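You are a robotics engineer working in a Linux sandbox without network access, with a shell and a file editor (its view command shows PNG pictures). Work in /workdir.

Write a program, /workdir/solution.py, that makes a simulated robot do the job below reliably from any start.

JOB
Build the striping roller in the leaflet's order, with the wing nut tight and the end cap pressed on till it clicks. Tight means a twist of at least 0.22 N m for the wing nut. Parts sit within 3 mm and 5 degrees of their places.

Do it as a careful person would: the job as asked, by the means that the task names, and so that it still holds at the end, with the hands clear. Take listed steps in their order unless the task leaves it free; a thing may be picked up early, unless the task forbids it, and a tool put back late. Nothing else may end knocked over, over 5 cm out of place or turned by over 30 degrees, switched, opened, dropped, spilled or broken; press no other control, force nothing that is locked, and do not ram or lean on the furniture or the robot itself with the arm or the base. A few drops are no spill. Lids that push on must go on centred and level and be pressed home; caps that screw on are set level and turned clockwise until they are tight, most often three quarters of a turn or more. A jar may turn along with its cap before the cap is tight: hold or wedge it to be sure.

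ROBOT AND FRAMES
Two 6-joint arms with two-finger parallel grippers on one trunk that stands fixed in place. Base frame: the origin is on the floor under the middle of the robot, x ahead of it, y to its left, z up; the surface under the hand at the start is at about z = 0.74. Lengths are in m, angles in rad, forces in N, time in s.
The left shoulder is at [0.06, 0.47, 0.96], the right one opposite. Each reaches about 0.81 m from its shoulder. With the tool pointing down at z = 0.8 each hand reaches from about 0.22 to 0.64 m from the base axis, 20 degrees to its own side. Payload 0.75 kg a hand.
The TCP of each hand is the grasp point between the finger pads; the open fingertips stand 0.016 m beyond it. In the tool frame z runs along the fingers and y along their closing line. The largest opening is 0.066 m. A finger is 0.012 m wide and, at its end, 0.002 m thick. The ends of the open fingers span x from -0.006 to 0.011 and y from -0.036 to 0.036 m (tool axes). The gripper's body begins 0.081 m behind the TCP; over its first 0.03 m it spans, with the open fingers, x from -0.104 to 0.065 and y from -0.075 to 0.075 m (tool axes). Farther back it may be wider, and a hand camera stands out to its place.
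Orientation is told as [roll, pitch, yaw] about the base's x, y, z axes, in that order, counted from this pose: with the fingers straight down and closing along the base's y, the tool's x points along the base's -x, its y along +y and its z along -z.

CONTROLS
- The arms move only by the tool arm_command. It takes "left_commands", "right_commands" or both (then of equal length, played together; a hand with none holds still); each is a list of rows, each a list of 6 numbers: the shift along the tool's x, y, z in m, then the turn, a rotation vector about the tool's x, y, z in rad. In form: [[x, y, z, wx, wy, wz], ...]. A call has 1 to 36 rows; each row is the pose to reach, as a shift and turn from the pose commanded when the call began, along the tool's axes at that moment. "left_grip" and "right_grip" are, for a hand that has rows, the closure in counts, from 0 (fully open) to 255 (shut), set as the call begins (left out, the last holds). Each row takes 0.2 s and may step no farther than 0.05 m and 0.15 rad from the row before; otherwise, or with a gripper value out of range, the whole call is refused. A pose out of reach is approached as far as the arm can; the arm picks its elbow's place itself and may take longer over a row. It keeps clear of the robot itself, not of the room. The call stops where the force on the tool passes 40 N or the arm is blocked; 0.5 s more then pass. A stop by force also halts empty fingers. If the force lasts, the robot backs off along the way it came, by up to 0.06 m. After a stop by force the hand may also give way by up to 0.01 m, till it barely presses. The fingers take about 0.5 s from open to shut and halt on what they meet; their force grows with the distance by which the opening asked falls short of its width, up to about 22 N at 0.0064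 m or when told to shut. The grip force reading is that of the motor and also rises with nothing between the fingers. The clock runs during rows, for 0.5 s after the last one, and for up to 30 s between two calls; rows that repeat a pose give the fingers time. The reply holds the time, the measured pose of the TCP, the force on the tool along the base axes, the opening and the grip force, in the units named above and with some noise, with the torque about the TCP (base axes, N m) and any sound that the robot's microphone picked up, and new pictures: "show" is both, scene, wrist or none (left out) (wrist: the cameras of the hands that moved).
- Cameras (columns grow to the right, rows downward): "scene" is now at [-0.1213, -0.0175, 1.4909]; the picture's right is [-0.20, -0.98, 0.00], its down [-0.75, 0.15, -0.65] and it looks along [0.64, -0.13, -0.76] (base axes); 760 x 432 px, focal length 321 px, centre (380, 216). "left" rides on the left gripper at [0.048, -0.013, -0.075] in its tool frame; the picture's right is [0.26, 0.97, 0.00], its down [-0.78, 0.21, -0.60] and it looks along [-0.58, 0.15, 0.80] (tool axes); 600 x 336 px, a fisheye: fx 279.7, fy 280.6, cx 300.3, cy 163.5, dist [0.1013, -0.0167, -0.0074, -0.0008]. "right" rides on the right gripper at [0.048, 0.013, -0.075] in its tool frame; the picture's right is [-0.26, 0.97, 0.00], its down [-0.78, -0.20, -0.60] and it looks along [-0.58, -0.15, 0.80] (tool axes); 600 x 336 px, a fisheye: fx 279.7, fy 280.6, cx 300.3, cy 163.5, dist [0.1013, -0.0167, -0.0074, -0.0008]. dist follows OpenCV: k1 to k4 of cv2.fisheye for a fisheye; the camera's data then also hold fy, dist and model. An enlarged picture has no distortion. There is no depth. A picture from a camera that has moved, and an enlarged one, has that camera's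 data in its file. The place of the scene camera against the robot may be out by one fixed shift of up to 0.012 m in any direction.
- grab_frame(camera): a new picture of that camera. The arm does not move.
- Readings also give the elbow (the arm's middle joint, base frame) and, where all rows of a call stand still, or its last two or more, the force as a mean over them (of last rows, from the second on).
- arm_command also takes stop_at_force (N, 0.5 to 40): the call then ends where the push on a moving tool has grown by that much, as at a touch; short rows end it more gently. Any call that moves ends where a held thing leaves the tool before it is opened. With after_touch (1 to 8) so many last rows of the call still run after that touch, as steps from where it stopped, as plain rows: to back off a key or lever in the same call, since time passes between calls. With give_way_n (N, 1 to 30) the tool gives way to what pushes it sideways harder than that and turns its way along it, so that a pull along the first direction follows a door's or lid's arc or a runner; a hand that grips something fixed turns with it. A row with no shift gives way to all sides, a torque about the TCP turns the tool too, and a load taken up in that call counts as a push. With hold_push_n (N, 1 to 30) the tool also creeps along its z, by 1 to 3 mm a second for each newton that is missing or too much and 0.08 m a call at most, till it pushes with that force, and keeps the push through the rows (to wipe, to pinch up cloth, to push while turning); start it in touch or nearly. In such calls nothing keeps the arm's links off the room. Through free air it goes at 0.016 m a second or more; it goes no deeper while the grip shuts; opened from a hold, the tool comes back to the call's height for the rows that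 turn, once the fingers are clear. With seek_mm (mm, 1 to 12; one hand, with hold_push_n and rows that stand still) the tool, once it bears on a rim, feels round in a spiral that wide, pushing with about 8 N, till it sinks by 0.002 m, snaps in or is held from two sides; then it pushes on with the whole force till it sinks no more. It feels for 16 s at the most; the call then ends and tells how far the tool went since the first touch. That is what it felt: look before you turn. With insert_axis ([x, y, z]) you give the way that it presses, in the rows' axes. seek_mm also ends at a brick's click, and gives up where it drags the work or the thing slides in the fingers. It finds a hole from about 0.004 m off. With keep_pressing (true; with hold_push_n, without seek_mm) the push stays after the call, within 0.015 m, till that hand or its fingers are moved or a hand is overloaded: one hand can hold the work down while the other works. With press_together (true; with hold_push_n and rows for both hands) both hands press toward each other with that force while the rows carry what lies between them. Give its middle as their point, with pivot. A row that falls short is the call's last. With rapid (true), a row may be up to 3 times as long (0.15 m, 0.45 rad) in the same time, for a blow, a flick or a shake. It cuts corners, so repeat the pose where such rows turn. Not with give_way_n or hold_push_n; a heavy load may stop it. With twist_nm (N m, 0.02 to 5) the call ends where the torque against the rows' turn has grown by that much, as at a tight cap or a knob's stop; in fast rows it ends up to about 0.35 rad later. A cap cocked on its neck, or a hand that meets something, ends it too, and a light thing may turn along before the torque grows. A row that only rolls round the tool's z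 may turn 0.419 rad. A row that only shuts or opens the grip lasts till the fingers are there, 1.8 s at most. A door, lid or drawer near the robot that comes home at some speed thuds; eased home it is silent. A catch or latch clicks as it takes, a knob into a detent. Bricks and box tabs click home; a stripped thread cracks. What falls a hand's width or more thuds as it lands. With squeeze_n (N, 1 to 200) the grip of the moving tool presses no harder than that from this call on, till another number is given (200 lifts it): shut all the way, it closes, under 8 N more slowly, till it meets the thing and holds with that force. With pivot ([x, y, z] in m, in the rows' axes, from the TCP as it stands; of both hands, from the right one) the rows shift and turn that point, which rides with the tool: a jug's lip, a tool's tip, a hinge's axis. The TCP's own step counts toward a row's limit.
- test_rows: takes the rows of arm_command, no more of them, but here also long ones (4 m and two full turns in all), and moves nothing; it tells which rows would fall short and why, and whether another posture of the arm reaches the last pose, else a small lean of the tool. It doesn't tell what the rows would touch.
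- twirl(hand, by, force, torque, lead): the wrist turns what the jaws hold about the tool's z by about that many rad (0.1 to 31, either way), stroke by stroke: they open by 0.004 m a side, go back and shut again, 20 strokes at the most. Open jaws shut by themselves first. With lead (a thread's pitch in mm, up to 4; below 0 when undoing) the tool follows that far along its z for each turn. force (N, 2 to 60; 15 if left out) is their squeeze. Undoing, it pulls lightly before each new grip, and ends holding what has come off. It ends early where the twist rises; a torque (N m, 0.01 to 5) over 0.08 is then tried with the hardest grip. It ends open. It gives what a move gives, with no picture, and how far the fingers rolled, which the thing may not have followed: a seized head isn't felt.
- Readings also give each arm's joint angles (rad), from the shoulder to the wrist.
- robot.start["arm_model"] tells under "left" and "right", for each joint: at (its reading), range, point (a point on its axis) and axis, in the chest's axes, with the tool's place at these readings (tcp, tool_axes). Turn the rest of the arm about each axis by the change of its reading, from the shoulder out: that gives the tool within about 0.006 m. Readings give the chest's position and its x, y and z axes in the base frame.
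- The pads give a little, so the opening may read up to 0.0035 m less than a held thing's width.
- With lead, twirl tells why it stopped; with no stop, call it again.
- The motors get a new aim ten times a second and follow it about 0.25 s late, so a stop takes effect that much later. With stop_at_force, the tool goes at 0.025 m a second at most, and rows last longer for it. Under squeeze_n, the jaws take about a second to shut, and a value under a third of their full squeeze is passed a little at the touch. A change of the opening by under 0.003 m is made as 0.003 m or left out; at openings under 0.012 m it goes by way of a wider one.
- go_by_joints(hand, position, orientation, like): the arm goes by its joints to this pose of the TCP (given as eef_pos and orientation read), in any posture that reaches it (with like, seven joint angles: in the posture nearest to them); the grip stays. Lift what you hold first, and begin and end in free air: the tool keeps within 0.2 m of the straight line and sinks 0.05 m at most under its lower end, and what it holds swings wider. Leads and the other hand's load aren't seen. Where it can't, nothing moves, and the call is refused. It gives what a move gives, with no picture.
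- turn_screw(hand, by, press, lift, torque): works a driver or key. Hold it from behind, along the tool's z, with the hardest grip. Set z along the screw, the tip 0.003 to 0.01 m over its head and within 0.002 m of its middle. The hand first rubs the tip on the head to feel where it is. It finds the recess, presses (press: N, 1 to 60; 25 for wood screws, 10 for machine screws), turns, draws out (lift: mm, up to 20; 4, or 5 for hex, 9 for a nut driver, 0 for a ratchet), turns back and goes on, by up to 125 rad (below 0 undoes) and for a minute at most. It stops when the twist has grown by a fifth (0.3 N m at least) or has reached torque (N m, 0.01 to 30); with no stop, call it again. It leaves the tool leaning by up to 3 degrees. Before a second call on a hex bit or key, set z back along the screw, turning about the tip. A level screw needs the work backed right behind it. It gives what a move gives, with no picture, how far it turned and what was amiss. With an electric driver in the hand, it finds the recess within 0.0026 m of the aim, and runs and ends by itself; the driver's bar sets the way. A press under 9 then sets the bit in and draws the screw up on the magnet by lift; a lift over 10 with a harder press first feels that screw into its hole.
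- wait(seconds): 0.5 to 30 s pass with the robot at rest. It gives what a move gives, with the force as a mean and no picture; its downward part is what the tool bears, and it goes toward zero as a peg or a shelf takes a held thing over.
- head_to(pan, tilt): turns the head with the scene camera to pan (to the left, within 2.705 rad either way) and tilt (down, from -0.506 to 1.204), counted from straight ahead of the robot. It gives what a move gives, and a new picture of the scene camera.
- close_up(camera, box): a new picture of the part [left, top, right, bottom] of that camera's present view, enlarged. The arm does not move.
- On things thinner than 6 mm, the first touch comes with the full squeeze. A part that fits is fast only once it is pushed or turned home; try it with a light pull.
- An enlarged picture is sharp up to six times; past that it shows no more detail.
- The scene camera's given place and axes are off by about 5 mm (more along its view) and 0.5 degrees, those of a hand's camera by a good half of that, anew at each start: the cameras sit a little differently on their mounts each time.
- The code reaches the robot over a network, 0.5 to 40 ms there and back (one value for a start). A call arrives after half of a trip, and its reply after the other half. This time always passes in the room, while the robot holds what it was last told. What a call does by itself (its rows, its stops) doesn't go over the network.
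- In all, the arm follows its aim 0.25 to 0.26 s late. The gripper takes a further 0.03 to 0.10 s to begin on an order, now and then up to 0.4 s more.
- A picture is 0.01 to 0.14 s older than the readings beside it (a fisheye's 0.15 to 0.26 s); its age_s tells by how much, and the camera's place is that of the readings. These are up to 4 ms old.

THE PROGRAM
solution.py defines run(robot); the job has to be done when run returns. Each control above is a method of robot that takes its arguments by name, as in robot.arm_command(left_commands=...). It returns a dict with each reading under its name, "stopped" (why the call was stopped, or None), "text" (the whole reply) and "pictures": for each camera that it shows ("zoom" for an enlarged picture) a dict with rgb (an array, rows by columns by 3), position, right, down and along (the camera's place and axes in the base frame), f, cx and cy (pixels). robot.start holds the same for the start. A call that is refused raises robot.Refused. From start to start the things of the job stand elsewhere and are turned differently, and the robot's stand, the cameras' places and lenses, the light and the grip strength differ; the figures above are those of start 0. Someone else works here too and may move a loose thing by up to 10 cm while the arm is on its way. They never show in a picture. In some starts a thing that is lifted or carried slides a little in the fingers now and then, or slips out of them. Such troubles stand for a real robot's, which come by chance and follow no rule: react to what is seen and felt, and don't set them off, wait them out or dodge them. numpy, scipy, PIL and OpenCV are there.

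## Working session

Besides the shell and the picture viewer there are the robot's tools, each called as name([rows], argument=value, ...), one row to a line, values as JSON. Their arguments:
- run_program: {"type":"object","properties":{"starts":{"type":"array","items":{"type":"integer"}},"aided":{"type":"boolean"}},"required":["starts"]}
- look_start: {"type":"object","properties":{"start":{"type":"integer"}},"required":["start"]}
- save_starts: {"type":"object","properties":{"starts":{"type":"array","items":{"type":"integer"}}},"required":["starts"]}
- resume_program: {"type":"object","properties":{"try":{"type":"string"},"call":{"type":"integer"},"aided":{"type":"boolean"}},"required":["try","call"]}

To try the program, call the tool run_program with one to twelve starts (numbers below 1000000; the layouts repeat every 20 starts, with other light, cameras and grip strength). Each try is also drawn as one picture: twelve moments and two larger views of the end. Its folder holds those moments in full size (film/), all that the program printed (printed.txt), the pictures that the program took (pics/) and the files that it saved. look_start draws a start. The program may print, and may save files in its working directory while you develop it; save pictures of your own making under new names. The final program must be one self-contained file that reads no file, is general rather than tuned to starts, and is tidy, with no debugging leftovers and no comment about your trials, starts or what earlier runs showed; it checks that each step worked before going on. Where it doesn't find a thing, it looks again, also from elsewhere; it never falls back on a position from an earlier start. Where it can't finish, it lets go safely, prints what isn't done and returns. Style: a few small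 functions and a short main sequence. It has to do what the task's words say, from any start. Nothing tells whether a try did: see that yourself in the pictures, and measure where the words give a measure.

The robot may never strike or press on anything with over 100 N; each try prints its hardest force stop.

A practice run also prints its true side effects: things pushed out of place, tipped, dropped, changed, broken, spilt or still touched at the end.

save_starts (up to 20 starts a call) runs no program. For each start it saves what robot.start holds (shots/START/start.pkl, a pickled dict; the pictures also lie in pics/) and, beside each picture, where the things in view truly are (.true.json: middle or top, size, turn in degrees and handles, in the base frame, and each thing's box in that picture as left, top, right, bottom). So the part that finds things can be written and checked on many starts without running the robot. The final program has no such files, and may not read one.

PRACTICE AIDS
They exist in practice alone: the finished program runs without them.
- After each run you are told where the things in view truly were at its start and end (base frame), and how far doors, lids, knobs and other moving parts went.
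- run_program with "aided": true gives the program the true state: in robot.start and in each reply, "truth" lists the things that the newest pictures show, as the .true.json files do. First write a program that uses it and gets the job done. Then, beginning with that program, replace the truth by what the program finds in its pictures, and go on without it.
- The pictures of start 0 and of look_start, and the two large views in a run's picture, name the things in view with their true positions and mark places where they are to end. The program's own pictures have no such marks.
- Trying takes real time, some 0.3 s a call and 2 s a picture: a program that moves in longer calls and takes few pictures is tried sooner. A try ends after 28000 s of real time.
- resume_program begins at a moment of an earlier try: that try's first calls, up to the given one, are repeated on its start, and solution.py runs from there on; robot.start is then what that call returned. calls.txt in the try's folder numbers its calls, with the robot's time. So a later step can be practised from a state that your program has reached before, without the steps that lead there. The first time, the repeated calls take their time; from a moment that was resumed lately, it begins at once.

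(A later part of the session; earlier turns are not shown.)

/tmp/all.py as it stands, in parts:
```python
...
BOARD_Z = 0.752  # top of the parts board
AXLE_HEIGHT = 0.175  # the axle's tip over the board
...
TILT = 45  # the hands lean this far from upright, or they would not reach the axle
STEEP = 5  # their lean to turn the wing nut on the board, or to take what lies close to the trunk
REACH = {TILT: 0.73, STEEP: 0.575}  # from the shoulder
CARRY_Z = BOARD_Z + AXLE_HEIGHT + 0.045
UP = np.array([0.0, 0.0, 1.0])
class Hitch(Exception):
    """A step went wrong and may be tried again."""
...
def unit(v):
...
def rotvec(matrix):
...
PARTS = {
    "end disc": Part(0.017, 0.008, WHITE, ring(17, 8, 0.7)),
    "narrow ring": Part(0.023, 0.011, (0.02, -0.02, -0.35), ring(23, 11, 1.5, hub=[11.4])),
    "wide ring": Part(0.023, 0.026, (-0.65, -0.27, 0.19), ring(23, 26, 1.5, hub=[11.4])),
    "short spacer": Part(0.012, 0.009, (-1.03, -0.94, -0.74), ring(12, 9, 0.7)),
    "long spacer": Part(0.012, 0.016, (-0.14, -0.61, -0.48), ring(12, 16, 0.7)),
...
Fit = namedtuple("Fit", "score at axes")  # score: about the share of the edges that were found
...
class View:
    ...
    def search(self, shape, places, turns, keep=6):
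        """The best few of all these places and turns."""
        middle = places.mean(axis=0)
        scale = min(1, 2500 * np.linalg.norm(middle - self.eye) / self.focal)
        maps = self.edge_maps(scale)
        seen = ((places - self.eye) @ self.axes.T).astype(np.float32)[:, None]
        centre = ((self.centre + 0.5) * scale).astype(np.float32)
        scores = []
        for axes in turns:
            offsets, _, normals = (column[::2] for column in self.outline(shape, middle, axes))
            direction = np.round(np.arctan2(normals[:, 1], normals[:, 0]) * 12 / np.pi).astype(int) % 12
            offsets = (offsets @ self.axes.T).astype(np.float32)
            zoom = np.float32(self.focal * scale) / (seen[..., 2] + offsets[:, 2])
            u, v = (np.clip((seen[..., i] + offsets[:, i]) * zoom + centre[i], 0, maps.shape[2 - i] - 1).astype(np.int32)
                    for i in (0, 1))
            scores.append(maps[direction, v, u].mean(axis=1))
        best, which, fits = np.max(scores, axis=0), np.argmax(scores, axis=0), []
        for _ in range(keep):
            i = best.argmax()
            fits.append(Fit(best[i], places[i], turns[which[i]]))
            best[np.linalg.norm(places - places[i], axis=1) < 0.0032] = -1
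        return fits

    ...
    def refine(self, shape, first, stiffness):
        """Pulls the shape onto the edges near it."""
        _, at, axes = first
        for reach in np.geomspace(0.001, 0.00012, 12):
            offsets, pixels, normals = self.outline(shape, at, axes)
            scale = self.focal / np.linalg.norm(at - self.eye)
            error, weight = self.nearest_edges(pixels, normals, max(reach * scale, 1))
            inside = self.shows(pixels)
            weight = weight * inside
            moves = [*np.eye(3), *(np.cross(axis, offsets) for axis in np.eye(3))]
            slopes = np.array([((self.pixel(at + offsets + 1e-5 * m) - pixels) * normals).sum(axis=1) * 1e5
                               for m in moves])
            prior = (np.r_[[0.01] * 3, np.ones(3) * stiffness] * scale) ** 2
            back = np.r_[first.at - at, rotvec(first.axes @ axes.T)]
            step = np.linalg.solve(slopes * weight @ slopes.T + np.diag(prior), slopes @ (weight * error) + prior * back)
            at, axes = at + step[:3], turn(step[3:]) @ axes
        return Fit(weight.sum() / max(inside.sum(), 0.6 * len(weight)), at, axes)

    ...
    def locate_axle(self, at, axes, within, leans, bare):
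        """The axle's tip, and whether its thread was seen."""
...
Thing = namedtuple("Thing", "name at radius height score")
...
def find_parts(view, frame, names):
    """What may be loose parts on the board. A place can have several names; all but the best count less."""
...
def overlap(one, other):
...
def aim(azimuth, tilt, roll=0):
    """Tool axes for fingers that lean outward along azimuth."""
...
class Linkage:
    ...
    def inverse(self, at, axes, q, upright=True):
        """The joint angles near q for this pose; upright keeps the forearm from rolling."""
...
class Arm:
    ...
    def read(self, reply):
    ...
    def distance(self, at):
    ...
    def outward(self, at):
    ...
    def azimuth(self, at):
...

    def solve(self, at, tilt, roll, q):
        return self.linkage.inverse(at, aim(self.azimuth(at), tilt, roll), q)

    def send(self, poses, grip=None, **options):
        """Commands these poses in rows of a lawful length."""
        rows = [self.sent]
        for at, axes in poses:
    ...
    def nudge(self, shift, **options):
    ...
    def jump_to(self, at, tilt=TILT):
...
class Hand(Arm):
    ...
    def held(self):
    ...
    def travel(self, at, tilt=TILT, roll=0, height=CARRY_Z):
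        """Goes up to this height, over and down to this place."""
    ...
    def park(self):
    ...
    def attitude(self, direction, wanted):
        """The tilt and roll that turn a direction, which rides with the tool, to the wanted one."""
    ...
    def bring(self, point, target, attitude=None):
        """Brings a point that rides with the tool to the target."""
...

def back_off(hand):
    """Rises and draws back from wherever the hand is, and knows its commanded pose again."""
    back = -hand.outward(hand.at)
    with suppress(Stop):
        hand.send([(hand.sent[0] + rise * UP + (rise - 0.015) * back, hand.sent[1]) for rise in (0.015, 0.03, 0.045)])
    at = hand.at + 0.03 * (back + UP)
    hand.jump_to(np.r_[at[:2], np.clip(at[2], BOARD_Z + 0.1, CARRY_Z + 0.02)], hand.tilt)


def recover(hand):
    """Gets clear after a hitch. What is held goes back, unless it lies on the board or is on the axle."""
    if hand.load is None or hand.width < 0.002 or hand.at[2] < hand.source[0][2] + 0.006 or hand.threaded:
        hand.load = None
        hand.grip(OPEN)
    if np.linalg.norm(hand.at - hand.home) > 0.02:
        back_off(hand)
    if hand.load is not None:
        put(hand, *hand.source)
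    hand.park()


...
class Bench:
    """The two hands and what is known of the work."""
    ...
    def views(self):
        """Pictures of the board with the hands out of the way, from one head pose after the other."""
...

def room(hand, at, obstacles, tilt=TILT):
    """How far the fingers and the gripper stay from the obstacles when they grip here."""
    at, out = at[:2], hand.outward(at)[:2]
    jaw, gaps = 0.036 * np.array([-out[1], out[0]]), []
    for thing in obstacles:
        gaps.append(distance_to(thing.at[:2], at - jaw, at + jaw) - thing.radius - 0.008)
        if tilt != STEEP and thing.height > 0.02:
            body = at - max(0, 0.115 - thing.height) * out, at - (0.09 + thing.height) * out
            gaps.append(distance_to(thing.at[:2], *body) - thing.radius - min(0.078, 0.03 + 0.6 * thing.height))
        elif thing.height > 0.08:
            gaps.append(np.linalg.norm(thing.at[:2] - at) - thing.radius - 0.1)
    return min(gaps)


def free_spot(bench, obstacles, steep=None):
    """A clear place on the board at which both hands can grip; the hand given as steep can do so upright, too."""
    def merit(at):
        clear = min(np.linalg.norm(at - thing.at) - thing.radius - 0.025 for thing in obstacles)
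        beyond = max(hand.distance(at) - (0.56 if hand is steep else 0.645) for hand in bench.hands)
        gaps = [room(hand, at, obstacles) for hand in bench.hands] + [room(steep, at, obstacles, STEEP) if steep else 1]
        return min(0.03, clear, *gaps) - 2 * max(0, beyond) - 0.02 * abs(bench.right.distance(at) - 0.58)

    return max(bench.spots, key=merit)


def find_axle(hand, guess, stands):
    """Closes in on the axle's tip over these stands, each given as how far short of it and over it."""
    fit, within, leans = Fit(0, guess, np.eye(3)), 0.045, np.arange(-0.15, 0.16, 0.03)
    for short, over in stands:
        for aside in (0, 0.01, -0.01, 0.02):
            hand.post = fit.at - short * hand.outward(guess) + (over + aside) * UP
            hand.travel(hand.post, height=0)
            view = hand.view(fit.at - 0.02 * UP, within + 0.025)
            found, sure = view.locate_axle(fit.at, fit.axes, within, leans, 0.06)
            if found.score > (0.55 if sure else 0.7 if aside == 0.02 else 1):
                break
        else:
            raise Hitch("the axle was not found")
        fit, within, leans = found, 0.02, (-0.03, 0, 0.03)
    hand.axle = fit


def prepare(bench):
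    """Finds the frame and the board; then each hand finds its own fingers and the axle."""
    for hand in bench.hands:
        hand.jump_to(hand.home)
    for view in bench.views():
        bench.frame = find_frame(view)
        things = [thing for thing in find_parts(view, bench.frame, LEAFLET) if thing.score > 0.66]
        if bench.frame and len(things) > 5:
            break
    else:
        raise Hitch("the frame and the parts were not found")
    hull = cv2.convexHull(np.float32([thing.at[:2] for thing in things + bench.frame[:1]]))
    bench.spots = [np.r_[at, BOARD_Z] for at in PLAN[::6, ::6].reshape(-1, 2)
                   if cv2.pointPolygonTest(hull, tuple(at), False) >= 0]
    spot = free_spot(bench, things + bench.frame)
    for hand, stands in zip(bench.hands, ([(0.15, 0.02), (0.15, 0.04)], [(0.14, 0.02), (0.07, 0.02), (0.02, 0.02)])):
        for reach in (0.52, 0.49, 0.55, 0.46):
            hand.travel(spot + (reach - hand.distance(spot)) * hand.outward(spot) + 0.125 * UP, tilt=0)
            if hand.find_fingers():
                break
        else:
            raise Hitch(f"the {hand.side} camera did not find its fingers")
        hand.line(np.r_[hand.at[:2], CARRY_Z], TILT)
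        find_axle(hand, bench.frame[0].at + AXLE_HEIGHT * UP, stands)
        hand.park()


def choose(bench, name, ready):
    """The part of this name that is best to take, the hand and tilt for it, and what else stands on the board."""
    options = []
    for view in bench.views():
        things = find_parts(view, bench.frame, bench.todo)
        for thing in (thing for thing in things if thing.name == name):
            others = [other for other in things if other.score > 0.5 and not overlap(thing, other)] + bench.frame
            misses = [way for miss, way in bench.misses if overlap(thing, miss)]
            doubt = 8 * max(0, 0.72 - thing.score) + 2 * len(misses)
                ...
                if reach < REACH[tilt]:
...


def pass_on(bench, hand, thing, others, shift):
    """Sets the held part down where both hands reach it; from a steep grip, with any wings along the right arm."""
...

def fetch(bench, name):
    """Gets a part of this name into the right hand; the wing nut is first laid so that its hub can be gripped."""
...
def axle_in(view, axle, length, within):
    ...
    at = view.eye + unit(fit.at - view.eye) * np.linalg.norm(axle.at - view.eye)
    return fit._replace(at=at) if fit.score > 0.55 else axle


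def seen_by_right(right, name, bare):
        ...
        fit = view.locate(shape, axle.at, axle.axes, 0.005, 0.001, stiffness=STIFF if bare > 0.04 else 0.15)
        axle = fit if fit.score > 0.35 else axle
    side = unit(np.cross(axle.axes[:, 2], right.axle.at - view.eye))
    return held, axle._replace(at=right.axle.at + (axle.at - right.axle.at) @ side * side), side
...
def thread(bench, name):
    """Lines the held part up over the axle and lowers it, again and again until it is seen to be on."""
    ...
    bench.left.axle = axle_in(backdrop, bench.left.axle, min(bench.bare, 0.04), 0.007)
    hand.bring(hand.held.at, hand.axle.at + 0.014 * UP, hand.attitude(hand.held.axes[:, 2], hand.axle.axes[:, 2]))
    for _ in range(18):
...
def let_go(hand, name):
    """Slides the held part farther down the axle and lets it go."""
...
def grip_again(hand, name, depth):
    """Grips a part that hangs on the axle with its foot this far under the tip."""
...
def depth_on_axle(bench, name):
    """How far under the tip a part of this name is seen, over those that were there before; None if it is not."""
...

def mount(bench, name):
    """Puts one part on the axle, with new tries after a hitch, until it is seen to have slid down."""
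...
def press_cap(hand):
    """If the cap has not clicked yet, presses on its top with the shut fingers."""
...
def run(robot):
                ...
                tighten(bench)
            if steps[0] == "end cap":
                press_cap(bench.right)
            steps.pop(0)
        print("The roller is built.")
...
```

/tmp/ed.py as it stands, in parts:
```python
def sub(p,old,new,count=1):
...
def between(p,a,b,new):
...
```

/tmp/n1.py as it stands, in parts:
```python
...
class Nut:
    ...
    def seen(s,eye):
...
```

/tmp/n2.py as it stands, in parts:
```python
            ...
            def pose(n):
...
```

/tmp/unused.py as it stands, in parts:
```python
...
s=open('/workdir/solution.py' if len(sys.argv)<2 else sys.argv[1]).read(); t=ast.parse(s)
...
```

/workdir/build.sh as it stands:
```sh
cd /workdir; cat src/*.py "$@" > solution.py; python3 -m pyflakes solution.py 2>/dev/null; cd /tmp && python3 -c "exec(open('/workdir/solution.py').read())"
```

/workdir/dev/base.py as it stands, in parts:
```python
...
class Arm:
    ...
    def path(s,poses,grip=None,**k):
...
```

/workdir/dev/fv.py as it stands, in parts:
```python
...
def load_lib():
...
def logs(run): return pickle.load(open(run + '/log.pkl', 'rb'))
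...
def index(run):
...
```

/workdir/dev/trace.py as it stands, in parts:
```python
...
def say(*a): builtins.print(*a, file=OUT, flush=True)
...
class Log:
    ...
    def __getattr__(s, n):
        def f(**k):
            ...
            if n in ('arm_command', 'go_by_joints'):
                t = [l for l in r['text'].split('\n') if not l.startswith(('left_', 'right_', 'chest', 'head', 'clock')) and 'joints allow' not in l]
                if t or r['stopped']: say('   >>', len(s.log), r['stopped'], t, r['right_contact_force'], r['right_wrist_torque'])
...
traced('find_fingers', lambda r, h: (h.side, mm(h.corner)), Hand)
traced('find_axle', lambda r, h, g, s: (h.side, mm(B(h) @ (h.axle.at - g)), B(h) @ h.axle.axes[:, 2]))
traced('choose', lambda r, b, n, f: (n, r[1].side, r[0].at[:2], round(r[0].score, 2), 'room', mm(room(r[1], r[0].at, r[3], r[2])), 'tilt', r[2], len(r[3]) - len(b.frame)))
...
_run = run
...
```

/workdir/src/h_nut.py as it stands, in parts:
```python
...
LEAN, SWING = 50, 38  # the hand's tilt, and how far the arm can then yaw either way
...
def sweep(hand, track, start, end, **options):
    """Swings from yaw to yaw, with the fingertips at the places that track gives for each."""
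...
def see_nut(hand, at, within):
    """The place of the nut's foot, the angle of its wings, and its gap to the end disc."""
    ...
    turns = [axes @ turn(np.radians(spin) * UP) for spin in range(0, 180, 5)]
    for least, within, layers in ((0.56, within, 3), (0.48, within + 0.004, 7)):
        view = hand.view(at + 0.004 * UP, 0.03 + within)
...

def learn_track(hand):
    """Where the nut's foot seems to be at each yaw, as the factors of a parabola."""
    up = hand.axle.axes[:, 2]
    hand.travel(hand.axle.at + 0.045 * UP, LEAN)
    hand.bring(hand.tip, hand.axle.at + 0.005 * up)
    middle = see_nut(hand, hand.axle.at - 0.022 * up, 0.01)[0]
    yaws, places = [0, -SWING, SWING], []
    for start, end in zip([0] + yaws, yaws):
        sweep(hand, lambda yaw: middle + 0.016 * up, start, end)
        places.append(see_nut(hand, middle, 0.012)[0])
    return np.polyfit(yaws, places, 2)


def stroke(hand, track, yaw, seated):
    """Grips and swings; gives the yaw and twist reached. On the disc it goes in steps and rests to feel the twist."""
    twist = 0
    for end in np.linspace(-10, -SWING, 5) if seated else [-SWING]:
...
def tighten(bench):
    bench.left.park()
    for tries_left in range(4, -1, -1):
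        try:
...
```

```bash
cd /workdir; python3 /tmp/calls.py 041_start33 815 846 right "end disc" | cut -c1-200; grep -h " gauge f" runs/041_start{30,36,39,40}/log.txt | awk '{$2="";$3="";$4="";print}' | cut -c1-130 | tail -60
```

```text
815 arm_command {'right_commands': 5} 987.7 
     [603.3 -44.5 965.9] [  3.4 -45.   33. ] 0.033 24.7 [12.1, 8.7, -0.1] [0.02, 0.05, 0.02] [38.1 43.6  0.  51.9 -0.4 39.5  3.9]
816 close_up right [([0.607, -0.039, 0.947], -177.0, 1), ([0.605, -0.039, 0.768], -161.0, 0)]
817 close_up left [([0.607, -0.039, 0.947], -177.0, 1), ([0.605, -0.039, 0.768], -161.0, 0)]
818 arm_command {'right_commands': 5} 989.5 
     [601.9 -45.2 954.1] [  3.6 -44.8  32.9] 0.033 24.1 [-1.0, -0.1, 2.4] [0.0, -0.06, -0.03] [38.1 43.7  0.  53.9 -0.3 37.5  3.9]
819 arm_command {'right_commands': 1} 990.2 
     [601.3 -44.6 950.8] [  3.5 -44.5  33.2] 0.033 23.9 [-5.4, -5.2, -0.6] [0.05, -0.18, -0.01] [38.1 44.   0.  54.   0.1 37.6  3.4]
820 arm_command {'right_commands': 1} 991.0 
     [601.1 -44.4 950.5] [  3.6 -44.4  33.2] 0.033 24.0 [-3.3, -2.6, 0.4] [0.04, -0.07, 0.01] [38.1 44.   0.  53.9  0.2 37.6  3.4]
821 arm_command {'right_commands': 1} 991.7 
     [600.8 -44.1 949.6] [  3.6 -44.3  33.2] 0.033 24.1 [-7.5, -6.9, -0.1] [0.2, -0.13, -0.02] [38.2 44.1  0.  54.   0.2 37.6  3.4]
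822 arm_command {'right_commands': 1} 992.4 
     [600.2 -43.3 949.1] [  3.5 -44.3  33.3] 0.033 23.9 [-7.4, -5.5, 0.4] [0.16, -0.09, 0.02] [38.3 44.1  0.  53.9  0.1 37.6  3.4]
823 close_up right [([0.604, -0.038, 0.93], -177.0, 2), ([0.605, -0.039, 0.768], -161.0, 0)]
824 close_up left [([0.604, -0.038, 0.93], -177.0, 2), ([0.605, -0.039, 0.768], -161.0, 0)]
825 arm_command {'right_commands': 6} 994.5 
     [600.6 -41.7 951.7] [  3.5 -44.7  33.4] 0.033 24.4 [0.3, -0.9, 2.6] [-0.1, 0.1, 0.0] [38.4 44.1  0.  53.6 -0.1 37.5  3.6]
826 arm_command {'right_commands': 6} 996.2 
     [599.3 -41.4 950.9] [  3.6 -44.5  33.6] 0.033 23.9 [-0.1, 0.5, 0.7] [-0.02, -0.01, 0.0] [38.4 44.1  0.  53.6  0.2 37.7  3.3]
827 arm_command {'right_commands': 6} 997.9 
     [599.2 -41.1 950.7] [  3.7 -44.6  33.5] 0.033 23.8 [3.3, 3.8, 1.6] [-0.1, 0.02, 0.0] [38.4 44.1  0.  53.8  0.4 37.5  3.1]
828 arm_command {'right_commands': 6} 999.6 
     [598.5 -41.7 951.1] [  3.6 -44.4  33.6] 0.033 23.9 [4.0, 3.8, 2.6] [-0.09, 0.22, 0.04] [38.4 43.9  0.  54.1  0.3 37.6  3.1]
829 arm_command {'right_commands': 6} 1001.4 
     [598.4 -41.9 954. ] [  3.5 -44.7  33.7] 0.033 24.2 [3.9, 3.1, 2.5] [-0.15, 0.15, 0.01] [38.4 43.7  0.  54.   0.3 37.6  3.1]
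830 arm_command {'right_commands': 1} 1002.1 
     [599.3 -42.8 952.8] [  3.2 -44.6  33.6] 0.033 23.4 [-1.1, -0.2, 1.2] [0.1, -0.08, -0.01] [38.4 43.7  0.  54.2 -0.3 37.5  3.6]
831 arm_command {'right_commands': 1} 1002.8 
     [599.2 -42.9 952.6] [  3.2 -44.6  33.6] 0.033 24.0 [-3.7, -2.4, -0.4] [0.1, -0.12, 0.04] [38.4 43.7  0.  54.2 -0.3 37.5  3.6]
832 arm_command {'right_commands': 1} 1003.6 
     [600.6 -44.8 952.5] [  3.2 -44.6  33.5] 0.033 24.1 [-3.9, -2.8, 0.2] [0.07, -0.15, 0.01] [38.2 43.7  0.  54.2 -0.2 37.5  3.5]
833 arm_command {'right_commands': 1} 1004.3 
     [600.7 -45.1 952.4] [  3.2 -44.5  33.4] 0.033 24.3 [-3.7, -3.3, -0.8] [0.14, -0.11, -0.05] [38.2 43.7  0.  54.2 -0.3 37.5  3.7]
834 arm_command {'right_commands': 1} 1005.0 
     [600.6 -45.3 952.1] [  3.2 -44.4  33.4] 0.033 24.0 [-8.0, -6.4, -1.6] [0.16, -0.11, 0.0] [38.2 43.7  0.  54.2 -0.4 37.7  3.8]
835 arm_command {'right_commands': 1} 1005.8 
     [599.8 -44.3 952. ] [  3.3 -44.4  33.3] 0.033 24.2 [-3.7, -2.8, 0.3] [-0.03, -0.01, -0.01] [38.3 43.7  0.  54.1 -0.3 37.7  3.8]
836 close_up right [([0.604, -0.039, 0.933], -177.0, 2), ([0.605, -0.039, 0.768], -161.0, 0)]
837 close_up left [([0.603, -0.039, 0.933], -177.0, 2), ([0.605, -0.039, 0.768], -161.0, 0)]
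838 arm_command {'right_commands': 6} 1007.8 
     [600.3 -43.3 951.3] [  3.4 -44.8  33.4] 0.033 24.2 [2.9, 2.9, 1.8] [-0.13, 0.11, -0.02] [38.3 43.8  0.  54.3 -0.2 37.1  3.6]
839 arm_command {'right_commands': 6} 1009.5 
     [600.4 -42.7 952.8] [  3.5 -44.8  33.2] 0.033 24.2 [-3.4, -3.1, 0.7] [0.12, -0.1, 0.0] [38.3 43.9  0.  53.9 -0.1 37.4  3.7]
840 arm_command {'right_commands': 6} 1011.2 
     [599.9 -43.  952.3] [  3.6 -44.5  33.4] 0.033 23.9 [1.8, 1.4, 1.8] [-0.19, 0.16, 0.01] [38.3 43.8  0.  54.   0.1 37.6  3.4]
841 arm_command {'right_commands': 6} 1013.0 
     [598.5 -44.2 950.7] [  3.4 -44.3  33.5] 0.033 24.0 [-0.7, 0.2, 1.6] [-0.16, 0.04, 0.01] [38.3 43.5  0.  54.7  0.  37.4  3.4]
842 arm_command {'right_commands': 6} 1014.7 
     [600.2 -43.6 956. ] [  3.2 -44.8  33.5] 0.033 24.5 [-1.8, -1.0, 2.5] [-0.06, 0.18, 0.01] [38.3 43.6  0.  53.8 -0.3 37.8  3.7]
843 arm_command {'right_commands': 1} 1015.4 
     [600.1 -43.6 955.7] [  3.2 -44.8  33.5] 0.033 23.9 [-0.6, -1.5, 2.5] [-0.06, 0.16, 0.01] [38.4 43.6  0.  53.8 -0.3 37.8  3.7]
844 arm_command {'right_commands': 5} 1017.0 
     [600.4 -42.4 949.1] [  3.7 -45.2  33.2] 0.033 24.1 [-1.5, -0.9, 5.3] [-0.15, 0.21, 0.0] [38.4 43.8  0.  54.9  0.  36.   3.6]
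845 close_up right [([0.604, -0.037, 0.93], -177.0, 1), ([0.605, -0.039, 0.768], -161.0, 0)]
846 close_up left [([0.604, -0.037, 0.93], -177.0, 1), ([0.605, -0.039, 0.768], -161.0, 0)]
#142    [0.82, 0.87, 0.67] e [1.3, -0.6] gap 0.2 lean [-0.1, -0.3] ([0.603, -0.039, 0.933], 0, -137.0)
#150    [0.81, 0.91, 0.69] e [1.1, -0.4] gap 0.2 lean [0.2, -0.3] ([0.604, -0.039, 0.933], 0, -136.0)
#154    [0.81, 0.89, 0.67] e [-0.1, 1.3] gap 2.3 lean [0.4, -0.4] ([0.605, -0.04, 0.935], 0, -137.0)
#165    [0.82, 0.95, 0.66] e [-0.3, -0.7] gap -7.1 lean [0.3, -0.3] ([0.604, -0.038, 0.925], 0, -136.0)
#224    [0.67, 0.73, 0.66] e [0.5, 1.5] gap 13.2 lean [0.6, -0.3] ([0.605, -0.04, 0.945], 0, -173.0)
#232    [0.68, 0.83, 0.61] e [-0.1, -0.9] gap 0.0 lean [1.2, -0.2] ([0.603, -0.038, 0.931], 0, -173.0)
#248    [0.7, 0.84, 0.6] e [0.3, -0.5] gap -0.3 lean [1.2, -0.3] ([0.603, -0.038, 0.931], 0, -172.0)
#253    [0.68, 0.83, 0.55] e [0.5, -0.2] gap 0.8 lean [2.0, 0.0] ([0.603, -0.039, 0.932], 0, -172.0)
#260    [0.69, 0.83, 0.57] e [0.2, 0.0] gap 2.3 lean [2.6, -0.4] ([0.604, -0.04, 0.933], 0, -172.0)
#263    [0.64, 0.93, 0.6] e [0.5, 0.1] gap -11.4 lean [2.3, -0.4] ([0.604, -0.04, 0.921], 1, -172.0)
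#328    [0.83, 0.81, 0.8] e [1.0, 2.7] gap 14.7 lean [0.2, -0.1] ([0.605, -0.042, 0.947], 0, 172.0)
#339    [0.82, 0.83, 0.68] e [0.5, -2.2] gap 2.1 lean [-0.2, -0.5] ([0.602, -0.038, 0.935], 0, 172.0)
#345    [0.84, 0.96, 0.66] e [-1.0, -0.5] gap -9.9 lean [0.1, -0.2] ([0.604, -0.038, 0.923], 0, 172.0)
#376    [0.69, 0.75, 0.68] e [1.0, 3.0] gap 13.1 lean [-0.2, 0.0] ([0.605, -0.042, 0.948], 0, -162.0)
#386    [0.69, 0.82, 0.58] e [-0.0, -1.0] gap 3.5 lean [0.1, -0.1] ([0.603, -0.038, 0.938], 0, -162.0)
#395    [0.67, 0.91, 0.71] e [-0.4, -0.4] gap -8.7 lean [-0.3, 0.4] ([0.604, -0.039, 0.926], 1, -162.0)
#426    [0.79, 0.76, 0.79] e [0.1, 3.7] gap 13.3 lean [0.4, -0.3] ([0.606, -0.042, 0.954], 0, -152.0)
#438    [0.8, 0.84, 0.79] e [0.5, -2.0] gap 2.1 lean [0.1, -0.2] ([0.603, -0.038, 0.942], 0, -152.0)
#444    [0.8, 0.96, 0.77] e [0.7, -0.5] gap -10.3 lean [0.2, 0.1] ([0.603, -0.038, 0.93], 0, -152.0)
#476    [0.72, 0.76, 0.71] e [-0.3, 1.5] gap 14.4 lean [0.1, -0.7] ([0.605, -0.04, 0.95], 0, -159.0)
#485    [0.72, 0.86, 0.68] e [0.4, -1.2] gap -0.5 lean [-1.3, -0.1] ([0.602, -0.038, 0.935], 0, -159.0)
#491    [0.72, 0.86, 0.61] e [0.5, -1.1] gap 1.6 lean [-1.4, 0.0] ([0.603, -0.039, 0.936], 0, -159.0)
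#496    [0.72, 0.81, 0.62] e [-4.5, 0.7] gap -0.0 lean [-0.3, 0.1] ([0.607, -0.036, 0.935], 1, -159.0)
#501    [0.7, 0.84, 0.64] e [1.4, 0.5] gap 3.0 lean [-1.4, -0.2] ([0.604, -0.04, 0.938], 1, -159.0)
#508    [0.71, 0.95, 0.7] e [0.3, -0.4] gap -6.4 lean [-1.0, -0.1] ([0.603, -0.039, 0.928], 0, -159.0)
#566    [0.82, 0.8, 0.81] e [1.0, 0.4] gap 13.5 lean [0.3, -0.2] ([0.604, -0.04, 0.946], 0, 176.0)
#570    [0.8, 0.9, 0.71] e [0.4, -0.8] gap 1.5 lean [0.1, -0.0] ([0.603, -0.038, 0.934], 0, 176.0)
#577    [0.82, 0.93, 0.72] e [0.6, 0.2] gap 1.8 lean [0.1, -0.0] ([0.604, -0.04, 0.934], 0, 176.0)
#584    [0.82, 0.91, 0.65] e [0.5, -0.3] gap -7.0 lean [0.3, 0.2] ([0.603, -0.039, 0.926], 0, 176.0)
#642    [0.73, 0.74, 0.69] e [0.7, 3.1] gap 14.7 lean [0.7, -0.4] ([0.605, -0.042, 0.946], 0, 170.0)
#648    [0.72, 0.82, 0.65] e [0.1, -1.7] gap 0.8 lean [0.6, -0.1] ([0.603, -0.038, 0.933], 0, 170.0)
#657    [0.73, 0.85, 0.59] e [1.2, -1.2] gap 3.9 lean [-0.4, -0.0] ([0.603, -0.04, 0.934], 0, 170.0)
#664    [0.71, 0.87, 0.63] e [-1.2, -0.0] gap -9.7 lean [-0.2, -0.1] ([0.605, -0.038, 0.921], 0, 170.0)
#721    [0.83, 0.85, 0.78] e [0.8, 2.0] gap 13.0 lean [-0.1, -0.1] ([0.605, -0.041, 0.946], 0, 170.0)
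#733    [0.85, 0.82, 0.66] e [0.5, 0.4] gap -0.7 lean [-0.8, -0.2] ([0.603, -0.038, 0.933], 1, 170.0)
#740    [0.82, 0.76, 0.72] e [1.6, -2.0] gap 4.0 lean [-0.5, -0.1] ([0.603, -0.039, 0.937], 0, 170.0)
#746    [0.82, 0.83, 0.72] e [-1.3, 0.7] gap -7.8 lean [-0.0, -0.3] ([0.605, -0.039, 0.925], 0, 170.0)
#803    [0.74, 0.85, 0.65] e [1.5, 2.6] gap 13.3 lean [-0.7, -0.1] ([0.605, -0.042, 0.944], 0, -179.0)
#815    [0.75, 0.86, 0.68] e [-0.7, -2.4] gap 0.7 lean [-0.1, 0.1] ([0.604, -0.037, 0.931], 0, -179.0)
#825    [0.75, 0.84, 0.59] e [0.5, 0.2] gap 0.4 lean [-1.3, 0.4] ([0.605, -0.039, 0.931], 0, -179.0)
#833    [0.76, 0.75, 0.57] e [0.5, 1.9] gap 1.0 lean [-1.4, 0.4] ([0.605, -0.04, 0.931], 0, -179.0)
#840    [0.74, 0.82, 0.61] e [0.4, -0.6] gap 0.6 lean [-0.6, 0.4] ([0.604, -0.038, 0.931], 0, -179.0)
#846    [0.74, 0.7, 0.6] e [-0.6, 0.8] gap 3.0 lean [-0.1, 0.2] ([0.605, -0.039, 0.933], 0, -179.0)
#850    [0.73, 0.73, 0.57] e [0.7, -0.9] gap -8.7 lean [-0.8, 0.3] ([0.603, -0.038, 0.922], 0, -179.0)
#908    [0.67, 0.78, 0.7] e [0.9, 1.9] gap 11.5 lean [-0.1, -0.2] ([0.605, -0.041, 0.947], 0, 43.0)
#915    [0.7, 0.77, 0.64] e [-0.1, -0.6] gap 1.9 lean [-0.9, 0.4] ([0.603, -0.038, 0.938], 1, 43.0)
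#921    [0.72, 0.81, 0.6] e [-2.6, -3.2] gap -0.4 lean [0.7, -0.4] ([0.603, -0.035, 0.936], 1, 44.0)
#939    [0.67, 0.76, 0.67] e [1.7, 1.5] gap -0.2 lean [-2.1, 0.1] ([0.603, -0.041, 0.936], 1, 43.0)
#951    [0.68, 0.75, 0.69] e [0.6, 0.5] gap -1.1 lean [-0.2, -0.2] ([0.604, -0.039, 0.935], 1, 43.0)
#969    [0.68, 0.75, 0.64] e [-1.0, 1.4] gap 1.7 lean [-1.3, 0.5] ([0.604, -0.038, 0.938], 1, 44.0)
#976    [0.73, 0.81, 0.66] e [-0.7, -0.2] gap -8.0 lean [-0.2, -0.2] ([0.604, -0.037, 0.928], 0, 44.0)
#1182    [0.72, 0.71, 0.87] e [2.9, 0.8] gap 15.0 lean [-1.6, 0.8] ([0.604, -0.041, 0.95], 1, -155.0)
#1185    [0.72, 0.71, 0.85] e [1.0, -2.0] gap 8.3 lean [-0.4, -0.0] ([0.603, -0.038, 0.943], 0, -154.0)
#1198    [0.68, 0.7, 0.82] e [2.2, -1.3] gap 0.8 lean [-1.1, -0.2] ([0.603, -0.04, 0.935], 1, -154.0)
#1208    [0.71, 0.72, 0.84] e [-0.2, -0.1] gap 4.0 lean [-0.5, -0.4] ([0.606, -0.039, 0.938], 1, -155.0)
#1211    [0.73, 0.81, 0.86] e [-3.3, 5.1] gap -8.0 lean [0.4, -0.1] ([0.605, -0.037, 0.927], 1, -154.0)
#1220    [0.68, 0.86, 0.79] e [2.5, -3.6] gap 0.5 lean [-1.8, 0.2] ([0.6, -0.037, 0.935], 0, -154.0)
#1230    [0.7, 0.8, 0.85] e [1.0, -0.4] gap -0.9 lean [-0.9, -0.2] ([0.604, -0.039, 0.934], 0, -154.0)
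#1240    [0.7, 0.74, 0.88] e [-0.1, 1.4] gap 2.1 lean [-0.6, -0.2] ([0.605, -0.04, 0.937], 0, -155.0)
#1246    [0.66, 0.8, 0.82] e [-1.3, 4.7] gap -8.3 lean [-0.6, -0.0] ([0.604, -0.038, 0.928], 0, -154.0)
```

```bash
cd /workdir; cp -r src /tmp/src_041; cat /tmp/ed.py; cat > /tmp/e1.py <<'E'
from ed import *
sub('b_view.py','''            u, v = (np.clip((seen[..., i] + offsets[:, i]) * zoom + centre[i], 0, maps.shape[2 - i] - 1).astype(np.int32)
                    for i in (0, 1))
            scores.append(maps[direction, v, u].mean(axis=1))''','''            u, v = (np.clip((seen[..., i] + offsets[:, i]) * zoom + centre[i], 0, maps.shape[2 - i] - 1)
                    for i in (0, 1))
            scores.append(maps[direction, v.astype(np.int32), u.astype(np.int32)].mean(axis=1))''')
sub('b_view.py','''            back = np.r_[first.at - at, rotvec(first.axes @ axes.T)]
            step = np.linalg.solve(slopes * weight @ slopes.T + np.diag(prior), slopes @ (weight * error) + prior * back)''','''            back = prior * np.r_[first.at - at, rotvec(first.axes @ axes.T)]
            step = np.linalg.solve(slopes * weight @ slopes.T + np.diag(prior), slopes @ (weight * error) + back)''')
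sub('d_arm.py','''    def solve(self, at, tilt, roll, q):
        return self.linkage.inverse(at, aim(self.azimuth(at), tilt, roll), q)
''','''    def solve(self, at, tilt, roll, q):
        """Joint angles for this pose. The tilt gives a little where the wrist would be straight and lock."""
        q = self.linkage.inverse(at, aim(self.azimuth(at), tilt, roll), q)
        give = np.copysign(max(0, 1.2 - abs(np.degrees(q[4]))), q[4])
        return self.linkage.inverse(at, aim(self.azimuth(at), tilt - give, roll), q)
''')
between('e_hand.py','def back_off(hand):','def recover(hand):','''def back_off(hand):
    """Rises from wherever the hand is, then draws back, and knows its commanded pose again."""
    back = UP - hand.outward(hand.at)
    for way in 0.035 * UP, 0.02 * back:
        with suppress(Stop):
            hand.send([(hand.sent[0] + share * way, hand.sent[1]) for share in (0.5, 1, 1)])
    at = hand.at + 0.03 * back
    hand.jump_to(np.r_[at[:2], np.clip(at[2], BOARD_Z + 0.1, CARRY_Z + 0.02)], hand.tilt)


''')
between('f_fetch.py','def room(','def free_spot(','''def room(hand, at, obstacles, tilt=TILT):
    """How far the fingers and the gripper stay from the obstacles when they grip here."""
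    out, gaps = hand.outward(at), []
    for thing in obstacles:
        ahead, aside, height = (thing.at - at) @ out, abs(np.cross(thing.at - at, out)[2]), thing.height
        gap = np.hypot(ahead, max(0, aside - 0.036)) - 0.008
        if tilt != STEEP and height > 0.02:
            clear = ahead - min(0.045, height - 0.115), -ahead - 0.11 - height, aside - min(0.078, 0.03 + 0.6 * height)
            gap = min(gap, max(clear))
        elif height > 0.08:
            gap = min(gap, np.hypot(ahead, aside) - 0.1)
        gaps.append(gap - thing.radius)
    return min(gaps)


''')
between('f_fetch.py','def find_axle(','def prepare(','''def find_axle(hand, guess, bare):
    """Closes in on the axle's tip over a few stands, each given as how far short of it and over it."""
    stands = [(0.15, 0.02), (0.15, 0.04)] if hand.side == "left" else [(0.14, 0.02), (0.07, 0.02), (0.02, 0.02)]
    fit, within, leans = Fit(0, guess, np.eye(3)), 0.045, np.arange(-0.15, 0.16, 0.03)
    for short, over in stands:
        for aside in (0, 0.01, -0.01, 0.02):
            hand.post = fit.at - short * hand.outward(guess) + (over + aside) * UP
            hand.travel(hand.post, height=0)
            view = hand.view(fit.at - 0.02 * UP, within + 0.025)
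            found, sure = view.locate_axle(fit.at, fit.axes, within, leans, min(bare, 0.06))
            if found.score > (0.55 if sure else 0.7 if aside == 0.02 else 1):
                break
        else:
            raise Hitch("the axle was not found")
        fit, within, leans = found, 0.02, (-0.03, 0, 0.03)
    hand.axle = fit
    hand.park()


''')
sub('f_fetch.py','''    for hand, stands in zip(bench.hands, ([(0.15, 0.02), (0.15, 0.04)], [(0.14, 0.02), (0.07, 0.02), (0.02, 0.02)])):
''','''    for hand in bench.hands:
''')
sub('f_fetch.py','''        find_axle(hand, bench.frame[0].at + AXLE_HEIGHT * UP, stands)
        hand.park()
''','''        find_axle(hand, bench.frame[0].at + AXLE_HEIGHT * UP, bench.bare)
''')
between('f_fetch.py','def choose(','def pass_on(','''def awkwardness(hand, thing, tilt, others):
    """Grows with the reach, and jumps at the arm's limit, near the trunk and where the fingers lack room."""
    reach, gap = hand.distance(thing.at), room(hand, thing.at, others, tilt)
    near_trunk = tilt == TILT and (thing.at - 0.2 * hand.outward(thing.at))[0] < 0.2
    return reach / 2 + 1.5 * (reach > 0.69) + 1.5 * near_trunk + 1.5 * (gap < 0) + 100 * max(0, -gap)


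def choose(bench, name, ready):
    """The part of this name that is best to take, the hand and tilt for it, and what else stands on the board."""
    options = []
    for view in bench.views():
        things = find_parts(view, bench.frame, bench.todo)
        for thing in (thing for thing in things if thing.name == name):
            others = [other for other in things if other.score > 0.5 and not overlap(thing, other)] + bench.frame
            misses = [way for miss, way in bench.misses if overlap(thing, miss)]
            doubt = 8 * max(0, 0.72 - thing.score) + 2 * len(misses)
            for hand, tilt in product(bench.hands, REACH):
                detour = (hand is bench.left) + 1.5 * (tilt == STEEP) if ready else 1.5 * (tilt == TILT)
                effort = detour + awkwardness(hand, thing, tilt, others) + 2 * misses.count((hand, tilt))
                if hand.distance(thing.at) < REACH[tilt] and room(hand, thing.at, bench.frame, tilt) > -0.015:
                    options.append((doubt + effort, doubt, thing, hand, tilt, others))
        if any(option[1] < 1 for option in options):
            break
    if not options:
        raise Hitch(f"no {name} was seen within reach")
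    return min(options, key=lambda option: option[0])[2:]


''')
sub('g_mount.py','''    return fit._replace(at=at) if fit.score > 0.55 else axle
''','''    return fit._replace(at=at) if fit.score > 0.55 else axle._replace(score=fit.score)
''')
sub('g_mount.py','''        axle = fit if fit.score > 0.35 else axle
''','''        if fit.score > 0.35:
            axle = fit
        elif len(shape.points) > 24:
            raise Hitch("the right camera has lost the axle")
''')
sub('g_mount.py','''    hand.bring(hand.held.at, hand.axle.at + 0.014 * UP, hand.attitude(''','''    if bench.left.axle.score < 0.42:
        raise Hitch("the left camera has lost the axle")
    hand.bring(hand.held.at, hand.axle.at + 0.014 * UP, hand.attitude(''')
between('g_mount.py','def mount(bench, name):',None,'''def inspect(bench, name):
    """How far under the tip the part is. Where it is not seen, both hands find the axle anew for a second look."""
    depth = depth_on_axle(bench, name)
    if depth is not None:
        return depth
    bench.tips.clear()
    for hand in bench.hands:
        with suppress(Hitch):
            find_axle(hand, hand.axle.at, bench.bare)
    return depth_on_axle(bench, name)


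def mount(bench, name):
    """Puts one part on the axle, with new tries after a hitch, until it has slid down or, as the cap, clicked."""
    trouble, depth = f"the {name} did not get to its place", None
    enough = 0 if name == "wing nut" else min(0.05, 0.85 * bench.bare)
    for _ in range(8):
        under_way = depth is not None
        try:
            if under_way:
                grip_again(bench.right, name, depth)
            else:
                fetch(bench, name)
                under_way = True
                thread(bench, name)
            let_go(bench.right, name)
        except Hitch as hitch:
            trouble = hitch.args[0]
            for hand in bench.hands:
                recover(hand)
        depth = inspect(bench, name) if under_way else None
        if depth is not None and (bench.right.clicked if name == "end cap" else depth > enough):
            bench.bare -= PARTS[name].height
            return
    raise Hitch(trouble)


''')
between('h_nut.py','def learn_track(hand):','def stroke(','''def learn_track(hand):
    """Where the nut's foot seems to be at each yaw, as the factors of a parabola."""
    def nearest(yaw):
        return places[min(places, key=lambda known: abs(known - yaw))]

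    up, yaws = hand.axle.axes[:, 2], [0, -25, -SWING, 25, SWING]
    hand.travel(hand.axle.at + 0.045 * UP, LEAN)
    hand.bring(hand.tip, hand.axle.at + 0.005 * up)
    places = {0: see_nut(hand, hand.axle.at - 0.022 * up, 0.01)[0]}
    for start, end in zip([0] + yaws, yaws):
        sweep(hand, lambda yaw: nearest(yaw) + 0.016 * up, start, end)
        places[end] = see_nut(hand, nearest(end), 0.012)[0]
    return np.polyfit(list(places), list(places.values()), 2)


''')
sub('h_nut.py','(0.48, within + 0.004, 7)','(0.48, within + 0.007, 7)')
sub('h_nut.py','range(4, -1, -1)','range(7, -1, -1)')
sub('i_run.py','''            if steps[0] == "end cap":
                press_cap(bench.right)
''','')
E
PYTHONPATH=/tmp python3 /tmp/e1.py; cat src/*.py > /tmp/all.py; python3 /tmp/unused.py /tmp/all.py | grep -v "unused local"; cat /tmp/var.py
```

```text
def sub(p,old,new,count=1):
    s=open(p).read(); assert old in s,(p,old); open(p,'w').write(s.replace(old,new,count))
def between(p,a,b,new):
    s=open(p).read(); i=s.index(a); j=s.index(b,i); open(p,'w').write(s[:i]+new+s[j:])
unused ['run']
long [266, 301]
_press = press
def press(hand, way, most):
    if most < 30 and TOP: hand.nudge(-0.005 * hand.axle.axes[:, 2], step=0.004); return
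    _press(hand, way, most)
def main(rb):
    global TOP
    TOP = int(round(rb.start['right_eef_pos'][0] * 1e4)) % 2 == 0
    say('VARIANT top', TOP); _run(rb)Traceback (most recent call last):
  File "/tmp/e1.py", line 2, in <module>
    sub('b_view.py','''            u, v = (np.clip((seen[..., i] + offsets[:, i]) * zoom + centre[i], 0, maps.shape[2 - i] - 1).astype(np.int32)
    ~~~^^^^^^^^^^^^^^^^^^^^^^^^^^^^^^^^^^^^^^^^^^^^^^^^^^^^^^^^^^^^^^^^^^^^^^^^^^^^^^^^^^^^^^^^^^^^^^^^^^^^^^^^^^^^^^^^^^^^^^^^^^^^^^^^^^^^^^^^^
                        for i in (0, 1))
                        ^^^^^^^^^^^^^^^^
                scores.append(maps[direction, v, u].mean(axis=1))''','''            u, v = (np.clip((seen[..., i] + offsets[:, i]) * zoom + centre[i], 0, maps.shape[2 - i] - 1)
                ^^^^^^^^^^^^^^^^^^^^^^^^^^^^^^^^^^^^^^^^^^^^^^^^^^^^^^^^^^^^^^^^^^^^^^^^^^^^^^^^^^^^^^^^^^^^^^^^^^^^^^^^^^^^^^^^^^^^^^^^^^^^^^^^^^^^^^^^^^^^^^^^^^^^^^^^^^^^^^^^
                        for i in (0, 1))
                        ^^^^^^^^^^^^^^^^
                scores.append(maps[direction, v.astype(np.int32), u.astype(np.int32)].mean(axis=1))''')
                ^^^^^^^^^^^^^^^^^^^^^^^^^^^^^^^^^^^^^^^^^^^^^^^^^^^^^^^^^^^^^^^^^^^^^^^^^^^^^^^^^^^^^^^
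  File "/tmp/ed.py", line 2, in sub
    s=open(p).read(); assert old in s,(p,old); open(p,'w').write(s.replace(old,new,count))
      ~~~~^^^
FileNotFoundError: [Errno 2] No such file or directory: 'b_view.py'
```

```bash
cd /workdir; cat > /tmp/ed.py <<'E'
import os
def _p(p): return p if os.path.exists(p) else '/workdir/src/'+p
def sub(p,old,new,count=1):
    p=_p(p); s=open(p).read(); assert old in s,(p,old); open(p,'w').write(s.replace(old,new,count))
def between(p,a,b,new):
    p=_p(p); s=open(p).read(); i=s.index(a); j=len(s) if b is None else s.index(b,i); open(p,'w').write(s[:i]+new+s[j:])
E
PYTHONPATH=/tmp python3 /tmp/e1.py; cat src/*.py > /tmp/all.py; python3 /tmp/unused.py /tmp/all.py | grep -v "unused local"
cat > /tmp/cover.py <<'E'
import sys; sys.path.insert(0,'/workdir/dev')
from fv import *
g=load_lib(); globals().update(g)
st,log=logs('/workdir/runs/041_start34')
class R: pass
r=R(); r.start=dict(st); r.start['pictures']={c:dict(p,rgb=np.zeros(p['rgb'])) for c,p in st['cameras'].items()}
b=Bench(r)
foot=np.array([0.605,-0.039,BOARD_Z]); tw=unit(np.array([-0.064,-0.064,0]))
frame=[Thing('axle',foot,0.025,AXLE_HEIGHT,1)]+[Thing('handle',foot+d*tw,0.03,0.095,1) for d in np.arange(0.03,0.19,0.025)]
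T=[t for t in st['truth']]
for t in T: print(t['name'],t['centre'],t.get('size'))
print('     '+''.join('%-5d'%y for y in range(44,-31,-10)))
for x in np.arange(0.80,0.17,-0.02):
    row=''
    for y in np.arange(0.44,-0.31,-0.02):
        th=Thing('x',np.array([x,y,BOARD_Z]),0.02,0.01,1)
        o=[((h is b.left)+1.5*(t==STEEP)+awkwardness(h,th,t,frame),h.side[0].upper() if t==TILT else h.side[0],room(h,th.at,frame,t)) for h in b.hands for t in REACH if h.distance(th.at)<REACH[t] and room(h,th.at,frame,t)>-0.015]
        row+='#' if min(np.linalg.norm(th.at-f.at)-f.radius for f in frame)<0.005 else '.' if not o else min(o)[1] if min(o)[2]>0 else '!'
    print('%.2f'%x,row)
E
python3 /tmp/cover.py
```

```text
unused ['run']
long []
end disc [0.541, 0.181, 0.756] [0.034, 0.034, 0.008]
narrow foam ring [0.658, 0.191, 0.757] [0.046, 0.046, 0.011]
short spacer [0.59, 0.23, 0.756] [0.024, 0.024, 0.009]
narrow foam ring [0.714, 0.248, 0.757] [0.046, 0.046, 0.011]
long spacer [0.336, -0.025, 0.76] [0.024, 0.024, 0.016]
wide foam ring [0.318, -0.148, 0.765] [0.046, 0.046, 0.026]
long spacer [0.29, -0.071, 0.76] [0.024, 0.024, 0.016]
narrow foam ring [0.375, -0.092, 0.757] [0.046, 0.046, 0.011]
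short spacer [0.636, 0.276, 0.756] [0.024, 0.024, 0.009]
narrow foam ring [0.689, 0.329, 0.757] [0.046, 0.046, 0.011]
end disc [0.385, 0.025, 0.756] [0.034, 0.034, 0.008]
wing nut [0.488, 0.127, 0.76] [0.042, 0.018, 0.017]
end cap [0.431, 0.071, 0.76] [0.016, 0.016, 0.016]
roller frame [0.541, -0.102, 0.84] [0.198, 0.026, 0.175]
roller parts board [0.544, 0.021, 0.789] [0.86, 0.33, 0.098]
     44   34   24   14   4    -6   -16  -26  
0.80 ......................................
0.78 LLLLL.................................
0.76 LLLLLLLLL...........................RR
0.74 LLLLLLLLLLLL.....................RRRRR
0.72 LLLLLLLLLLLLLLL...............!RRRRRRR
0.70 LLLLLLLLLLLLLLLLL..............!RRRRRR
0.68 LLLLLLLLLLLLLLLLLL.............!RRRRRR
0.66 LLLLLLLLLLLLLLLLLLLL............!RRRRR
0.64 LLLLLLLLLLLLLLLLLLL!............!RRRRR
0.62 LLLLLLLLLLLLLLLLLLL!...###.......!RRRR
0.60 LLLLLLLLLLLLLLLLLLL!...####......!RRRR
0.58 LLLLLLLLLLLLLLLLLLLL!!..####......RRRR
0.56 LLLLLLLLLLLLLLLLLLLLLL!.#####.....!RRR
0.54 LLLLLLLLLLLLLLLLLLLLLLL!.#####....!RRR
0.52 LLLLLLLLLLLLLLLLLLLLLLLL!.#####...!!RR
0.50 LLLLLLLLLLLLLLLLLLLRRLLL!!L#####..RRRR
0.48 LLLLLLLLLLLLLLLLLLLRRRRLLLLL#####!RRRR
0.46 LLLLLLLLLLLLLLLLLLRRRRRRLLLLL###!RRRRR
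0.44 LLLLLLLLLLLLLLLLLRRRRRRRRLLLL!!RRRRRRR
0.42 LLLLLLLLLLLLLLLLLRRRRRRRRRLL!!RRRRRRRR
0.40 LLLLLLLLLLLLLLLLRRRRRRRRRRRLRRRRRRRRRR
0.38 LLLLLLlLLLLLLLLRRRRRRRRRRRRRRRRRRRRRRR
0.36 LLLLLLLLLLLLLLLRRRRRRRRRRRRRRRRRRRRRRR
0.34 LLLLLLLLLLLLRLRRRRRRRRRRRRRRRRRRRRRRRR
0.32 LlLlLLLLLLLLRRRRRRRRRRRRRRRRRLLRRRRRRR
0.30 lLLLlLLLLLLLRRRRRRRRRRRRRLLLLLLRRRRRRR
0.28 LLLLLLLlLLLRRRRRRRRRRRRRLLLLLLLLRRRRRR
0.26 LLLLLLlLLLLRRRRRRRRRRRRRRRRRRRRLRRRRRR
0.24 LLLLLLLLLLLLLRRRRRRRRRRRRRRRRRRRRRRRRR
0.22 LLLLlLLLLLLLRRRRRRRRRRRRRRRRRRRRRRRRRR
0.20 LLLlLlLLLLLLRRRRRRRRRRRRRRRRRRRRRRRRRR
0.18 LLLLLLLLLLLLRRRRRRRRRRRRRRRRRRRRRRRRRR
```

```bash
cd /workdir; cat > /tmp/var.py <<'E'

_press, _gauge = press, gauge
DONE = set()
def press(hand, way, most):
    if VAR % 2 == 0 and 'press' not in DONE:
        DONE.add('press'); say('VARIANT weak press'); hand.nudge(-0.004 * hand.axle.axes[:, 2], step=0.004); return
    _press(hand, way, most)
def gauge(bench, name, backdrop):
    r = _gauge(bench, name, backdrop)
    k = len(bench.todo)
    if k == [1, 2, 3, 7][VAR // 2 % 4] and k not in DONE and r[1] < 0.006 and not bench.right.threaded:
        DONE.add(k); raise Hitch('VARIANT forced hitch')
    return r
def main(rb):
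    global VAR
    VAR = int(round(rb.start['right_eef_pos'][0] * 1e4))
    say('VARIANT', VAR % 2, VAR // 2 % 4); _run(rb)
E
sed -i "s/^traced('find_axle', lambda r, h, g, s: (h.side, mm(B(h) @ (h.axle.at - g)), B(h) @ h.axle.axes\[:, 2\]))/traced('find_axle', lambda r, h, g, s: (h.side, mm(h.axle.at - g), h.axle.axes[:, 2]))/; s/if not l.startswith(('left_', 'right_', 'chest', 'head', 'clock'))/if not l.startswith(('left_', 'right_', 'chest', 'head', 'clock', 'stops so far'))/" dev/trace.py; sh build.sh dev/trace.py /tmp/var.py
```

```text
(no output)
```

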